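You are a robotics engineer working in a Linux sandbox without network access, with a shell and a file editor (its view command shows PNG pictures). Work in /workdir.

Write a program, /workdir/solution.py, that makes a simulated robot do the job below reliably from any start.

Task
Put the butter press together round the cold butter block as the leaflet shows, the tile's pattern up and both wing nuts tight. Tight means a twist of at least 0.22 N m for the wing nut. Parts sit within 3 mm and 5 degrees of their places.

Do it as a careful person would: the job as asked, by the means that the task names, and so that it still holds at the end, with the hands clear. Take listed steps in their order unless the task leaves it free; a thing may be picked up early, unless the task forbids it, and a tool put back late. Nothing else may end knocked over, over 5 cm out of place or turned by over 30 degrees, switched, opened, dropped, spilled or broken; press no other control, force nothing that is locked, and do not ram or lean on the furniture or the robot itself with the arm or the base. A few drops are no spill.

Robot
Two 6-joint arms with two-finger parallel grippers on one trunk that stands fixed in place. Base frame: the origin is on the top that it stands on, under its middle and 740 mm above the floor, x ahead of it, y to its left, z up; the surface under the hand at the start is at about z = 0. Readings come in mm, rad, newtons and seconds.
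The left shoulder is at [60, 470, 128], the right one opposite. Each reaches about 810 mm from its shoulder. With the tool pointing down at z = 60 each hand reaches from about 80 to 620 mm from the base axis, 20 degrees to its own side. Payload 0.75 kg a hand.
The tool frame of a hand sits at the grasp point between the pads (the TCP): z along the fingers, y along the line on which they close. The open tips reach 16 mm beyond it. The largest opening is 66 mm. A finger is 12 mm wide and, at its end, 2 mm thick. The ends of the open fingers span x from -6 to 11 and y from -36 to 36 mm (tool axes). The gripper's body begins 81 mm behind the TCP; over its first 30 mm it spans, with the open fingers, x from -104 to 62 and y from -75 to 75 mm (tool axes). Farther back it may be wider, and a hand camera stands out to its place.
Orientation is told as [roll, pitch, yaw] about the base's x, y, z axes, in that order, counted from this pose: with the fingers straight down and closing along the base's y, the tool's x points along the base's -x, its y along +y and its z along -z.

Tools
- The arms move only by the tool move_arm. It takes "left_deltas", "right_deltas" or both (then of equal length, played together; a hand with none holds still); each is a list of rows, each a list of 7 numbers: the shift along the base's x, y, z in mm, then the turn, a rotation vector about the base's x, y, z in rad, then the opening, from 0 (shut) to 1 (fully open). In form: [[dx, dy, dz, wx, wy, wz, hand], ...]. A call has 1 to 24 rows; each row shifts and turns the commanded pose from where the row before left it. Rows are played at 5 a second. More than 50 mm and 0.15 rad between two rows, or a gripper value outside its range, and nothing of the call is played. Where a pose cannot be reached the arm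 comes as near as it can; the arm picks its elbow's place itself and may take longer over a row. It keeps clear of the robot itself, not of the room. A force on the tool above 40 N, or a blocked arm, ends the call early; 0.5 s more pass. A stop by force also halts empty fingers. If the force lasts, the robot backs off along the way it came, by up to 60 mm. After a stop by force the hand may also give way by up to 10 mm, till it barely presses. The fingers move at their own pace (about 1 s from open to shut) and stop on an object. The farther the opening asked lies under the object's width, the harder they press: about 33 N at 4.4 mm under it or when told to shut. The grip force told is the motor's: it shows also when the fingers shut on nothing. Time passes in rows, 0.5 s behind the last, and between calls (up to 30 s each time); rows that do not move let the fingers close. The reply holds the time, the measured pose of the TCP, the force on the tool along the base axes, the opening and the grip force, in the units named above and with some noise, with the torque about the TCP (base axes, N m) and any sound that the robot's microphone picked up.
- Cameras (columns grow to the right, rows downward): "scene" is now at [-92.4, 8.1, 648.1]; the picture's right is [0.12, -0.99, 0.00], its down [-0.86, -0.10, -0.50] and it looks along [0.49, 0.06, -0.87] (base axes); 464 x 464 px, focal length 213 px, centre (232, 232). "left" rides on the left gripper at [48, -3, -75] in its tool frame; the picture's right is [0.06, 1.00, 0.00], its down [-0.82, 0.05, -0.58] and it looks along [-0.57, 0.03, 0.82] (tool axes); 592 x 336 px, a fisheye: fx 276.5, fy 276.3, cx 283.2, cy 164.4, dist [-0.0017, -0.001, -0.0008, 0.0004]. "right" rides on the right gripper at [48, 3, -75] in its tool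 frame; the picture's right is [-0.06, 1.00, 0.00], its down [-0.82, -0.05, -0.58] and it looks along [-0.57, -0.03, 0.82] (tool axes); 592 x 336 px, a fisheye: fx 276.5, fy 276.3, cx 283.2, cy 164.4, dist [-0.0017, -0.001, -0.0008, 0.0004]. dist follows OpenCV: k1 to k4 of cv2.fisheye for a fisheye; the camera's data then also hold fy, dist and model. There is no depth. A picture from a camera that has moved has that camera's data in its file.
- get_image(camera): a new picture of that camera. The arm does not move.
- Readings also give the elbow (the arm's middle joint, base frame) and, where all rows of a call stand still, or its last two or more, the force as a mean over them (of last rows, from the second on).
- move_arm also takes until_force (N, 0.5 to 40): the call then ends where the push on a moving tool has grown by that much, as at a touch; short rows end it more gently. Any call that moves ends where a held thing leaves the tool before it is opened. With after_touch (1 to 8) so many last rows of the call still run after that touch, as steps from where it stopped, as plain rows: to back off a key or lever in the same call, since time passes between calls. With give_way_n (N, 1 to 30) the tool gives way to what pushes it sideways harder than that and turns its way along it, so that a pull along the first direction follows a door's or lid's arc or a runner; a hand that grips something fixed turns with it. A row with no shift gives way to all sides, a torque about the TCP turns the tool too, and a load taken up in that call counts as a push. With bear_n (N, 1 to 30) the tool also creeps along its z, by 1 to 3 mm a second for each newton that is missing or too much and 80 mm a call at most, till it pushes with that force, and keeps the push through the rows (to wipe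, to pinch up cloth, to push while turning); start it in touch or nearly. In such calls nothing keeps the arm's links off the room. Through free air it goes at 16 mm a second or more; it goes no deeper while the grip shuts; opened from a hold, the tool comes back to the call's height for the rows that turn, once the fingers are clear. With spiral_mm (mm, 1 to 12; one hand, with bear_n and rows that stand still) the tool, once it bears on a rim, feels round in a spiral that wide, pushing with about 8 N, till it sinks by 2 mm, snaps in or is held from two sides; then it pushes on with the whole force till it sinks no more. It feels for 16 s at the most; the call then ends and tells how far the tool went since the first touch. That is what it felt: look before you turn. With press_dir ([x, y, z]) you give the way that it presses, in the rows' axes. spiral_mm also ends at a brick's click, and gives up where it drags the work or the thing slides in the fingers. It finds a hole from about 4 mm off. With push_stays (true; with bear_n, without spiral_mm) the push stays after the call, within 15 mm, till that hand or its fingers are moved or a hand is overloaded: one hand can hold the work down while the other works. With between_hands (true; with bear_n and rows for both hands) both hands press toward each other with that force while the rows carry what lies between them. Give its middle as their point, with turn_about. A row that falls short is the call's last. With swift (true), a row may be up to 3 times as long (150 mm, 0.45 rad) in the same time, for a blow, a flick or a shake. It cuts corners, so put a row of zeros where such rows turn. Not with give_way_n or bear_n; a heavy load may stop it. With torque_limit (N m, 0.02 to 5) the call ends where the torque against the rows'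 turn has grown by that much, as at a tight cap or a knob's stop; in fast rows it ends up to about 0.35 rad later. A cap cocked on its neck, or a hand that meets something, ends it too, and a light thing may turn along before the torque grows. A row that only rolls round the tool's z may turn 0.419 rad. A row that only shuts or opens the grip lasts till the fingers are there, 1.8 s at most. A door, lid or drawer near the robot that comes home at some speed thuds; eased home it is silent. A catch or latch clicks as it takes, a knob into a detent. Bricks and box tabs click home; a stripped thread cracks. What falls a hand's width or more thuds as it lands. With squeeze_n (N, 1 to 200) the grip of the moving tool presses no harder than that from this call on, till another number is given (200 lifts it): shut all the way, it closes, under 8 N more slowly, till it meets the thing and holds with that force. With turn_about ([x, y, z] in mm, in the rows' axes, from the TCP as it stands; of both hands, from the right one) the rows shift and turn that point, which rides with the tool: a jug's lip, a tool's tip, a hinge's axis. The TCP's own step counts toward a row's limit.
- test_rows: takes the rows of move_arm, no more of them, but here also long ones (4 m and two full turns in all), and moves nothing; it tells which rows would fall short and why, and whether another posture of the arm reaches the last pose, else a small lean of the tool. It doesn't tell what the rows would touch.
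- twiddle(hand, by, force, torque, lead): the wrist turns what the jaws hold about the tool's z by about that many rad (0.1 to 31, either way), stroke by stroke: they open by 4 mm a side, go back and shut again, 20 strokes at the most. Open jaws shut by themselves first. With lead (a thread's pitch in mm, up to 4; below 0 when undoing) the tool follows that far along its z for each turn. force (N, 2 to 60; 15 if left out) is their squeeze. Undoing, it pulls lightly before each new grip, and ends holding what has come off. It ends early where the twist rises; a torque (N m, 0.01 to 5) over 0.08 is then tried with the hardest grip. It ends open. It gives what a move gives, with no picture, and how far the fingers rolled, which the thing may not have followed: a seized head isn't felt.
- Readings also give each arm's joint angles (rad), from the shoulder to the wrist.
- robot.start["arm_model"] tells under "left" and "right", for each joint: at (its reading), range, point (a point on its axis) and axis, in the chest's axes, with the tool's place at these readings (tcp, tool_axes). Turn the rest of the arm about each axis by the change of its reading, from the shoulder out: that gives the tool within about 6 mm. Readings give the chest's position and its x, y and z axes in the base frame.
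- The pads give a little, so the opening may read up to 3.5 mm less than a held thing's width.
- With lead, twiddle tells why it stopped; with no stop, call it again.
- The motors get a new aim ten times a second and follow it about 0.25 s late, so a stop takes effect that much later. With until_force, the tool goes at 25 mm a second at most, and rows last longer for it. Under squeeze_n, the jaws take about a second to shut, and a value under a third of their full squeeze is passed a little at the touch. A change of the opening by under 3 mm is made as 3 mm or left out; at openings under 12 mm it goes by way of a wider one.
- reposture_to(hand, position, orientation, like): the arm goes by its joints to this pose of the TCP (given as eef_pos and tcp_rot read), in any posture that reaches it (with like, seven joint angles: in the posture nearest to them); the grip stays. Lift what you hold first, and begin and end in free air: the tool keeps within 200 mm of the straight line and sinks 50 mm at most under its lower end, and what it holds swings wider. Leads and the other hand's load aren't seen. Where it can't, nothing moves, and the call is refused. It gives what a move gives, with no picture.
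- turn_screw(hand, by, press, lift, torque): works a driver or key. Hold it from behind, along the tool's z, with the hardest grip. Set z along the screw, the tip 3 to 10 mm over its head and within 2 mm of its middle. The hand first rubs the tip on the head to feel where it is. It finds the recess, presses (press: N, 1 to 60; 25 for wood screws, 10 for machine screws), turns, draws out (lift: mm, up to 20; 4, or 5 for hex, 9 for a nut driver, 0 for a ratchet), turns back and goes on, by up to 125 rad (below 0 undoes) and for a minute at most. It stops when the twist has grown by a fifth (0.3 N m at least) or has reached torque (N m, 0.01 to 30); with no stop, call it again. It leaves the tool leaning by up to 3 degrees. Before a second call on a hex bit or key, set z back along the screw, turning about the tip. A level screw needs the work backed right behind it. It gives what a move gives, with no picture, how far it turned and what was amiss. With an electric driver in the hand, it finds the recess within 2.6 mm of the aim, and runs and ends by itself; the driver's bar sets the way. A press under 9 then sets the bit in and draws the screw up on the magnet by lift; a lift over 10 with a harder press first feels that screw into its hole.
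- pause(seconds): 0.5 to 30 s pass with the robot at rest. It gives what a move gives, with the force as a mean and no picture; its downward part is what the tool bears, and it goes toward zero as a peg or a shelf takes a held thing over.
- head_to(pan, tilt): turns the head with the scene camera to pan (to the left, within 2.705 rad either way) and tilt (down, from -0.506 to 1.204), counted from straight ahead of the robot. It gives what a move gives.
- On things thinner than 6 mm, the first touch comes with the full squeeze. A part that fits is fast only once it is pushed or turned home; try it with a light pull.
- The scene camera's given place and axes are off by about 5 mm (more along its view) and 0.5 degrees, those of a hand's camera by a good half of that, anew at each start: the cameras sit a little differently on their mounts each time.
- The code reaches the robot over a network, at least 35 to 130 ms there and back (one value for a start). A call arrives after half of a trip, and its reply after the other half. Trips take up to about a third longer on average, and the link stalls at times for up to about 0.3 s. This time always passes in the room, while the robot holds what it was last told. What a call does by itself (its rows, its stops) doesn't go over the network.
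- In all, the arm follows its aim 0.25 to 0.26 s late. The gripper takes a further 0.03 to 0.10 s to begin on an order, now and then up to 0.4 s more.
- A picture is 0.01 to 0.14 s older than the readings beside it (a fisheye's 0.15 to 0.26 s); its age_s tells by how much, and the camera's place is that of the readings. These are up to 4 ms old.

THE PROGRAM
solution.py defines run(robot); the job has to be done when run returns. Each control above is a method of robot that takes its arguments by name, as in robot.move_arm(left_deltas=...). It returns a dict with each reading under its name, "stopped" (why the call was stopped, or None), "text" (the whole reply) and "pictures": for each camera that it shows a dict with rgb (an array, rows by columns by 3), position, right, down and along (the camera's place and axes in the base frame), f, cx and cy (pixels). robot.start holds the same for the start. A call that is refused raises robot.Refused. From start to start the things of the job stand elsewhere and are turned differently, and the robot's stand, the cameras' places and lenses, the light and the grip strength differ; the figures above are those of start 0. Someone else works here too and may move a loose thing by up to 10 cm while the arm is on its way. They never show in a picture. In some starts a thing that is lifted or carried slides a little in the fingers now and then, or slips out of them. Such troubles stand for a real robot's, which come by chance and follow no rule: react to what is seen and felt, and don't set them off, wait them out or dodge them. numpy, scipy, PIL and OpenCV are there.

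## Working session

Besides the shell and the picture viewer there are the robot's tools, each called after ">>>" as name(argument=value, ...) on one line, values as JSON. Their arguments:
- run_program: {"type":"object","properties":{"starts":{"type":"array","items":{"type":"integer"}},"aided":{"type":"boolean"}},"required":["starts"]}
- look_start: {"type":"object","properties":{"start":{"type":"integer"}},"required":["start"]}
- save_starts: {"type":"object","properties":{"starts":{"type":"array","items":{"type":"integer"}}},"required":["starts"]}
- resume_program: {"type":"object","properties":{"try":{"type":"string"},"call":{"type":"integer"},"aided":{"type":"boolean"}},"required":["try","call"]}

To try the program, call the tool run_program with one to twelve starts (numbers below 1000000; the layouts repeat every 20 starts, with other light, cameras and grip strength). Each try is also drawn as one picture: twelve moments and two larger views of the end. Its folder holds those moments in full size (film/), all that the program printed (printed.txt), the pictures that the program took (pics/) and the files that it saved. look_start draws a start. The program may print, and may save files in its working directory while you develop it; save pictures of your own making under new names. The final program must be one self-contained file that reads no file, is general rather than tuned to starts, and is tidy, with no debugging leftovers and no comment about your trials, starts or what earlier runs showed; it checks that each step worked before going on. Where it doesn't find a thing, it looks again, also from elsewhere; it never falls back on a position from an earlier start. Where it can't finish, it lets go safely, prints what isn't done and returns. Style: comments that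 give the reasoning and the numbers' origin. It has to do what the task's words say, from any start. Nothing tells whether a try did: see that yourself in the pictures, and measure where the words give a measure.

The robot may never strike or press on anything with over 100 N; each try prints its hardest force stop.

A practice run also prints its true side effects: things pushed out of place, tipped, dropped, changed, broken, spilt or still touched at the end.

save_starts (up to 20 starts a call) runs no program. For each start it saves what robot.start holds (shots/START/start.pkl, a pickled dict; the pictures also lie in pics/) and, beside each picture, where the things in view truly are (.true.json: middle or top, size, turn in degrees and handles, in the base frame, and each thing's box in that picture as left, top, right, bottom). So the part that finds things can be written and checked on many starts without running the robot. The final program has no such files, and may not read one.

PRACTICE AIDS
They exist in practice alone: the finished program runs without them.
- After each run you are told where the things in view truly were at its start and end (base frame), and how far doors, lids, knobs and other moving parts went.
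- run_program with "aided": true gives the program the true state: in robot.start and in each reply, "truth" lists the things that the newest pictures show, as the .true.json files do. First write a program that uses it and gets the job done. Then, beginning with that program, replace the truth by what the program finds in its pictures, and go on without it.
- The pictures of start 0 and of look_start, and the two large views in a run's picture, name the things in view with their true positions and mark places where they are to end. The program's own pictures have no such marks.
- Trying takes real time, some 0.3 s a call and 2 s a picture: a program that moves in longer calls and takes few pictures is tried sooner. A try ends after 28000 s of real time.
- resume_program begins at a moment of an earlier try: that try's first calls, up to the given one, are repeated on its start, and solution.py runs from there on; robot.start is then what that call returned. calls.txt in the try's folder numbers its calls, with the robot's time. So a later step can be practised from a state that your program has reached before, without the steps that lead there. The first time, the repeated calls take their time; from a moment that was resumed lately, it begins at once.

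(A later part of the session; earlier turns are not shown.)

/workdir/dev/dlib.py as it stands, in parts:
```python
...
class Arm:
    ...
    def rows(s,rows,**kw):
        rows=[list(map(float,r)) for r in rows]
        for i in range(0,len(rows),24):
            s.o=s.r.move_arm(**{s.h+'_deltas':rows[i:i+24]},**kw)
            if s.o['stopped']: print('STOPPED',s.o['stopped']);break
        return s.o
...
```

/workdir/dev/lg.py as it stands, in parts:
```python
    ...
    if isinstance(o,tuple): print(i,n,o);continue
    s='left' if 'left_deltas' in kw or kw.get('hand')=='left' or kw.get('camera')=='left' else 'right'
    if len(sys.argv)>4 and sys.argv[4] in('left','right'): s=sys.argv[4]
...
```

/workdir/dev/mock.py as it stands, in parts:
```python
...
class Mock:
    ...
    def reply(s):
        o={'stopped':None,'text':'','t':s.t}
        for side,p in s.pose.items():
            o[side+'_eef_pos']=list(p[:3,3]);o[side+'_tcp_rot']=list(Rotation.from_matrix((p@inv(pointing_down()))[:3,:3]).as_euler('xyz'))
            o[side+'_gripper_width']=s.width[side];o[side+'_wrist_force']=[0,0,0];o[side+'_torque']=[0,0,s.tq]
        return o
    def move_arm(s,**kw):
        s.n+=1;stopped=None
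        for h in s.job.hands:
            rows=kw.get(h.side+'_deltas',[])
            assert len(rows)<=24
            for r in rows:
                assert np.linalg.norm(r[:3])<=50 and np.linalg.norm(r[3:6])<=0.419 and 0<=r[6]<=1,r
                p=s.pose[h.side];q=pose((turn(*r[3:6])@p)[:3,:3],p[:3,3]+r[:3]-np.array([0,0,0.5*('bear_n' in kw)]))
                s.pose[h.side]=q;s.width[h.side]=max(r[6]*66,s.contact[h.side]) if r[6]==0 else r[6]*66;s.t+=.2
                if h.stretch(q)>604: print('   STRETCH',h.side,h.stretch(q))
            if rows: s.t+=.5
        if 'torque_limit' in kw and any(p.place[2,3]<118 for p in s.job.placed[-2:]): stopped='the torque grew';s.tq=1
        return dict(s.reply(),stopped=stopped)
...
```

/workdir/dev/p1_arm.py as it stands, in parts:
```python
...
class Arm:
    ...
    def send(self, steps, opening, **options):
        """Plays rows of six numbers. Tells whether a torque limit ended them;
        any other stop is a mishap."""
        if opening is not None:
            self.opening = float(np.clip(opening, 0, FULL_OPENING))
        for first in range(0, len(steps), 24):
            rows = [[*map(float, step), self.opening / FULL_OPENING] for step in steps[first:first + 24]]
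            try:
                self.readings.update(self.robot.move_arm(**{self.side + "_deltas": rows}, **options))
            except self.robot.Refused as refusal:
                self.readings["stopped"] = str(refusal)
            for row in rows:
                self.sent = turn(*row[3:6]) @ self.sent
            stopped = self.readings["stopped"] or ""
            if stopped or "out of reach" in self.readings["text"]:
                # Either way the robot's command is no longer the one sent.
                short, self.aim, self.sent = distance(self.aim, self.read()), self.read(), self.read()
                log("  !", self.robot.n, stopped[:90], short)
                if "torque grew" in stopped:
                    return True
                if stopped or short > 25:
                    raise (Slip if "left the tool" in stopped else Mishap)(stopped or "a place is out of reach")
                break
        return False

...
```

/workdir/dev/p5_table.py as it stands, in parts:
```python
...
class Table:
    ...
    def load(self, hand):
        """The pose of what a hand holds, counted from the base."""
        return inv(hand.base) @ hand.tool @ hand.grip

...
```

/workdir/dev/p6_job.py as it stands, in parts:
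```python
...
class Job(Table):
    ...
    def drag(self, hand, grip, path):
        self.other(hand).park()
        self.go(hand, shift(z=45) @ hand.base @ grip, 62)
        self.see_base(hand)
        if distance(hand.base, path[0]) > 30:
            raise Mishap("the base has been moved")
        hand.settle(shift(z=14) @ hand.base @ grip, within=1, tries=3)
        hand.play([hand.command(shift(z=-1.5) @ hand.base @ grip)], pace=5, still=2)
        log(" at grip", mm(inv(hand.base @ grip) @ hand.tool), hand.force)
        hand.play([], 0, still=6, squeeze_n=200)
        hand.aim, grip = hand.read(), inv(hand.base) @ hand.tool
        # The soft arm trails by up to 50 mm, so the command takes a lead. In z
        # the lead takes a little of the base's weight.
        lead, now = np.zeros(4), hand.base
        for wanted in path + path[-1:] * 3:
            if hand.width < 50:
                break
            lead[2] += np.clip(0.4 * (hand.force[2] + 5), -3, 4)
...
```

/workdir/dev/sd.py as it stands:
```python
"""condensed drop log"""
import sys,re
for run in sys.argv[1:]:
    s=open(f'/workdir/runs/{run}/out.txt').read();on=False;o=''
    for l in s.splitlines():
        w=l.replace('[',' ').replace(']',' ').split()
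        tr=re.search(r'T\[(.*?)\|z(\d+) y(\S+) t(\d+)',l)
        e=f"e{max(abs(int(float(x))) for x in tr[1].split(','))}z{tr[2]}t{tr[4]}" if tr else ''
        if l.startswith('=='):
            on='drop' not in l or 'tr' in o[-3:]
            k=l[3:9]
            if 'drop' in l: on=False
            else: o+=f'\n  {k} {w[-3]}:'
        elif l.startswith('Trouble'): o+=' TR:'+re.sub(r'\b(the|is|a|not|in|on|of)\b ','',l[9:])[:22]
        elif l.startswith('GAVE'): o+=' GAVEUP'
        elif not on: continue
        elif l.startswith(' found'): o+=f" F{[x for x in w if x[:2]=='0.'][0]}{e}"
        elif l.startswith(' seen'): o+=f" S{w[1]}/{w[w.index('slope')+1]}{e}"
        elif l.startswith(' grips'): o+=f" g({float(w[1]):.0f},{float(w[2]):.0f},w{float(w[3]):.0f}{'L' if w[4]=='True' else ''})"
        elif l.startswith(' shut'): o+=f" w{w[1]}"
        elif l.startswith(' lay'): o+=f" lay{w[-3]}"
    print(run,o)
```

```bash
cd /workdir; python3 dev/sd.py 040_start{81,82,83}
```

```text
040_start81 
  long b 133: F0.75e2z40t0 S0.82/0.0e2z40t0 g(1,inf,w0) w11.2 lay0.03
  patter 190: F0.7e3z18t0 S0.8/0.02e3z18t0 g(5,inf,w0) w48.6 lay0.02
  end bo 243: F0.77e3z36t0 S0.67/0.03e2z36t0 g(1,inf,w0) w10.8 lay0.01
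  plunge 304: F0.72e3z23t0 S0.66/0.01e4z23t0 g(1,inf,w0) w31.5 lay0.02
  peg ag 356: F0.37e915z39t0 S0.66/0.01e4z39t0 g(0,inf,w0) w12.6 lay0.01
  butter 471: F0.6e3z23t16 S0.49/0.31e3z23t16 g(5,inf,w0) w45.1 lay0.03 TR:stopped row 12 (right 
  wing n 633: F0.71e3z21t0 S0.69/0.0e3z21t0 g(2,inf,w0) w17.1 lay0.03
  collar 680: F0.79e4z14t180 S0.75/0.05e3z14t180 g(2,inf,w0) w24.5 lay0.02
040_start82 
  butter 91: F0.68e2z25t0 S0.73/0.01e3z25t0 g(2,inf,w0) w45.2 lay0.09 TR:fingers did close wing TR:wing nut where it was.
  wing n 211: F0.47e13z17t90 S0.45/1.88e11z17t90 TR:wing nut where it was.
  wing n 230: F0.52e1z17t90 S0.56/1.49e1z17t90 g(inf,25,w12) TR:stopped row 2 (right h
  wing n 256: S0.58/1.51e1z17t90 g(inf,30,w12) w13.3 lay1.59 S0.71/2.04e2z16t117 g(inf,12,w44) w42.6 lay0.38 S0.71/0.02e4z21t0 g(2,inf,w0) w16.7 lay0.09 TR:collar where it was. TR:stopped row 5 (right h
  collar 419: F0.75e2z14t0 S0.83/0.04e2z14t0 g(1,inf,w0) w24.7 lay0.01
  long b 472: F0.73e5z40t0 S0.75/0.01e4z40t0 g(0,inf,w0) w11.0 lay0.01
  patter 529: F0.81e1z15t6 S0.71/0.11e1z15t6 g(1,inf,w0) w48.6 lay0.01
  end bo 583: F0.45e30z36t0 S0.37/1.79e30z36t0 TR:end board where it was
  end bo 611: F0.54e295z36t0 S0.3/0.41e294z36t0 TR:end board where it was
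  end bo 640: F0.49e5z14t90 S0.58/1.57e4z14t90 TR:end board where it was
  end bo 679: F0.46e310z36t0 S0.18/0.47e292z36t0 TR:end board where it was
  end bo 728: F0.46e36z23t71 S0.37/0.35e14z36t0 TR:end board where it was
  end bo 754: F0.48e70z14t90 S0.63/0.25e57z36t0 g(15,8,w13) w0.0 TR:fingers did close end 
  end bo 830: S0.57/0.12e56z36t0 TR:end board where it was
  end bo 845: F0.67e394z36t0 S0.37/0.35e388z36t0 TR:end board where it was GAVEUP
  plunge 890: F0.84e1z23t0 S0.67/0.02e3z23t0 g(2,inf,w0) w31.2 lay0.0
  peg ag 945: F0.7e5z55t0 S0.7/0.02e4z55t0 g(1,inf,w0) w12.5 lay0.0
040_start83 
  end bo 134: F0.54e4z36t16 S0.69/0.27e2z36t16 g(0,inf,w0) TR:end board where it was
  end bo 168: F0.64e455z36t16 S0.84/0.01e3z36t0 g(1,inf,w0) w10.9 lay0.02
  plunge 225: F0.68e6z23t0 S0.83/0.0e4z23t0 g(1,inf,w0) w31.3 lay0.0
  peg ag 278: F0.74e3z39t0 S0.73/0.01e4z39t0 g(4,inf,w0) w12.6 lay0.01
  butter 331: F0.7e4z17t0 S0.7/0.01e5z17t0 g(1,inf,w0) w45.6 TR:stopped row 8 (right h
  butter 365: F0.67e6z17t0 S0.71/0.0e5z17t0 g(6,inf,w0) w45.4 lay0.02
  wing n 440: F0.73e6z16t117 S0.66/2.04e6z16t117 g(inf,10,w44) w42.5 lay2.15 S0.69/2.05e6z16t117 g(inf,21,w44) w42.7 lay2.14 S0.67/2.06e6z16t117 g(inf,23,w44) w42.7 lay1.58 S0.69/1.57e6z17t90 g(inf,15,w44L) w43.2 lay0.33 S0.7/0.01e5z21t0 g(5,inf,w0) w16.8 lay0.02 TR:there no grip collar. TR:there no grip collar. TR:there no grip collar. TR:there no grip collar. TR:there no grip collar. TR:there no grip collar. TR:there no grip collar. TR:there no grip collar. GAVEUP TR:long board where it wa TR:stopped row 1 (left ha TR:long board where it wa TR:stopped row 7 (left ha TR:long board where it wa TR:stopped row 5 (left ha TR:long board where it wa TR:long board where it wa GAVEUP TR:there no grip pattern  TR:there no grip pattern  TR:there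 no grip pattern  TR:fingers did close patt TR:pattern tile where it  TR:pattern tile where it  TR:fingers did close patt TR:fingers did close patt GAVEUP
```

```bash
cd /workdir; cat > dev/t54.py <<'E'
"""real slips: where they happened"""
from aid import *
import glob
n=0
for d in sorted(glob.glob('/workdir/runs/03[3-9]_*')+glob.glob('/workdir/runs/04*_*')):
    run=d.split('/')[-1]
    try: L=harness.load(run)
    except Exception: continue
    g={};out=[];k=0
    for i,(nm,kw,o) in enumerate(L):
        if nm!='move_arm' or not isinstance(o,dict): continue
        s='left' if 'left_deltas' in kw else 'right';rows=kw[s+'_deltas']
        if rows[-1][6]>0: g.pop(s,None);continue
        if 'squeeze_n' in kw:
            if o[s+'_gripper_width']>5 and o[s+'_eef_pos'][2]<100: g[s]=o;k+=1
        elif s in g and ('left the tool' in (o['stopped'] or '') or o[s+'_gripper_width']<3):
            a=g.pop(s);w=a[s+'_gripper_width'];dv=np.subtract(o[s+'_eef_pos'],a[s+'_eef_pos'])
            if not 40<w<44: out.append(f"#{k} w{w:.0f} xy{np.hypot(*dv[:2]):.0f} z{dv[2]:.0f} t{o['t']-a['t']:.1f}")
    if k>8: n+=1
    if out: print(run,k,out)
print(n)
E
cd dev; python3 t54.py; sed -n '/== collar drop/,$p' ../runs/040_start78/out.txt | head -24 | cut -c1-160; grep " lay" ../runs/040_start78/out.txt | cut -c1-60
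```

```text
036_start17 1 ['#1 w16 xy3 z32 t2.7']
037_start41 7 ['#1 w55 xy115 z14 t18.0']
037_start53 7 ['#5 w49 xy505 z51 t13.1']
037_start58 7 ['#1 w55 xy185 z12 t17.1']
038_start43 7 ['#1 w55 xy122 z10 t19.5', '#7 w11 xy1 z43 t2.6']
038_start47 12 ['#4 w11 xy3 z35 t2.5', '#8 w11 xy1 z34 t2.7']
039_start61 28 ['#1 w55 xy116 z13 t15.8']
039_start63 28 ['#1 w55 xy142 z9 t21.5', '#21 w17 xy2 z35 t2.9', '#22 w17 xy2 z35 t2.8']
039_start64 21 ['#1 w55 xy108 z11 t12.0']
039_start68 24 ['#1 w55 xy158 z12 t18.7']
039_start71 21 ['#6 w11 xy365 z33 t21.1']
040_start65 21 ['#1 w55 xy163 z2 t22.5']
040_start75 20 ['#1 w55 xy136 z11 t18.6']
040_start79 24 ['#1 w55 xy85 z12 t10.8', '#2 w55 xy89 z10 t14.5']
040_start80 30 ['#1 w55 xy149 z8 t18.8']
040_start81 24 ['#1 w55 xy115 z12 t15.7', '#2 w55 xy41 z8 t8.5']
040_start83 38 ['#1 w55 xy117 z10 t18.3', '#11 w46 xy2 z36 t3.0', '#21 w15 xy2 z36 t2.7']
26
== collar drop call 821 t 0
 seen 0.79 [-0.  0. -1.] slope 0.01 T[1,-0,-2|z14 y10 t0]
 grips 0.13 inf 0 False
 near 0.78 [ 0.21  0.13 -0.38]
 shut 24.3 [-0.8  4.7  1.9  0.8  0.3  0.6] [ 0.9 -0.4  4.2]
 DROPPED [([504.0, -193.0, 14.0], -162.0, 0), ([448.0, -171.0, 14.0], 3.0, 0)]
== collar again call 838 t 0
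 found collar 0.72 [ 451. -171.   11.] 0.17 T[3,-0,-3|z14 y3 t0]
 seen 0.75 [-2.  0.  1.] slope 0.02 T[1,-0,-2|z14 y3 t0]
 grips 0.85 inf 0 False
 near 0.78 [-0.05  0.05  0.15]
 shut 24.3 [ 1.6  4.2 -1.2  0.5  1.3 -0.5] [1.7 0.2 3.2]
 in hand 0.75 [ -1.  -29.5   0.    0.4  -0.1  -0.2]
 lay 0.52 [ 330.67 -261.74    5.54] slope 0.01 lean -0.04
  ! 865 stopped in row 3 (right hand): the force on the tool passed its limit at 40 N (the reading 20.9
Trouble: stopped in row 3 (right hand): the force on the tool passed its limit at 40 N (the readings are from after the stop); the commanded pose is now the mea
== collar again call 870 t 0
 seen 0.0 [0. 0. 0.] slope 0.01 T[-2,-4,-24|z36 y80 t0]
Trouble: the collar is not where it was.
== collar again call 879 t 0
 found collar 0.5 [ 59. 109.  11.] 1.58 T[-274,367,-25|z36 y80 t0]
 seen 0.74 [-0.  0. -1.] slope 0.02 T[1,0,-2|z14 y-162 t0]
 grips 0.47 inf 0 False
 near 0.84 [-0.08 -0.52 -0.66]
 lay 20.9 [407.67 493.79   6.26] slope 1.56 lean -0.2
 lay 1.8 [407.67 493.79   6.26] slope 0.0 lean -0.88
 lay 1.72 [260.44 340.43   6.26] slope 0.04 lean 0.0
 lay 12.96 [ 290.66 -201.75    5.54] slope 1.58 lean 0.96
 lay 2.83 [ 290.66 -201.75    5.54] slope 0.01 lean 0.68
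 lay 0.87 [ 290.66 -201.75    5.54] slope 0.03 lean 0.2
 lay 0.22 [ 410.67 -301.73    5.54] slope 0.01 lean 0.0
 lay 0.34 [321.3  357.64   6.26] slope 0.01 lean -0.04
 lay 1.1 [ 330.67 -261.74    5.54] slope 0.05 lean 0.12
 lay 10.4 [ 390.66 -181.73    5.54] slope 1.62 lean -0.52
 lay 4.09 [ 390.66 -181.73    5.54] slope 0.46 lean -0.52
 lay 13.45 [ 390.66 -181.73    5.54] slope 2.37 lean -0.28
 lay 11.54 [ 390.66 -181.73    5.54] slope 1.51 lean 0.0
 lay 13.19 [ 390.66 -181.73    5.54] slope 1.32 lean 0.0
 lay 4.14 [ 390.66 -181.73    5.54] slope 0.42 lean -0.56
 lay 2.4 [ 390.66 -181.73    5.54] slope 0.01 lean 0.0
 lay 0.52 [ 330.67 -261.74    5.54] slope 0.01 lean -0.04
 lay 0.86 [ 330.67 -261.74    5.54] slope 0.05 lean -0.08
 lay 2.74 [ 330.67 -261.74    5.54] slope 0.1 lean 0.0
 lay 3.07 [ 330.67 -261.74    5.54] slope 0.09 lean 0.0
 lay 2.86 [ 330.67 -261.74    5.54] slope 0.09 lean 0.0
 lay 3.12 [ 330.67 -261.74    5.54] slope 0.09 lean 0.0
 lay 2.77 [ 330.67 -261.74    5.54] slope 0.07 lean 0.0
```

```bash
cd /workdir && wc -l dev/p*.py && cat solution.py
```

```text
  230 dev/p1_arm.py
  330 dev/p2_vision.py
  207 dev/p3_parts.py
  192 dev/p4_hand.py
  342 dev/p5_table.py
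  545 dev/p6_job.py
    6 dev/pv.py
 1852 total
import sys; sys.path.insert(0,'/workdir/dev')
from aid import *
START=int(os.getcwd().split('start')[-1])
def drops(job,order):
    rng=np.random.default_rng(START)
    for i in order:
        kind=KINDS[i]
        def once(drop):
            log('==',kind.name,'drop' if drop else 'again','call',job.robot.n,'t',0)
            hand=job.fetch(kind)
            if not drop: job.lay_down(hand);return
            goal=hand.tool.copy();goal[:2,3]=hand.base[:2,3];goal[2,3]+=10
            route=hand.line(hand.aim,hand.raised(hand.aim,90));route+=[a for a in hand.line(route[-1],hand.raised(hand.command(goal),90),25) if distance(flat(a),hand.base)>150+kind.shape.half[0]]
            k=rng.integers(1,max(len(route)-2,2))
            hand.play(route[:k]);hand.held=None
            hand.play(route[k:k+3],min(hand.width+25,66),still=3);job.astray=hand.tool[:3,3];job.recover()
            hand.look();log(' DROPPED',[(t['centre'],t['yaw'],t.get('tilt')) for t in T.robot.last.get('truth',[]) if t['name']==NAMES[kind.name]])
        try:
            job.persist(once,True);job.persist(once,False)
        except Mishap as e:
            print('GAVE UP',kind.name)
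            try: job.recover()
            except Mishap: pass
        DEV.save(f'd{job.robot.n}',job)
def main(robot):
    job=begin(robot);job.survey();DEV.save('survey',job)
    job.persist(job.slide_base);DEV.save('slid',job)
    if START>=78: return drops(job,np.roll([2,0,3,5,4,1,7,6],START%3*3))
    try: job.assemble()
    finally: report(job)
    for h in job.hands: h.park()
    print('done')
def run(robot): harness.go(robot,main)
```

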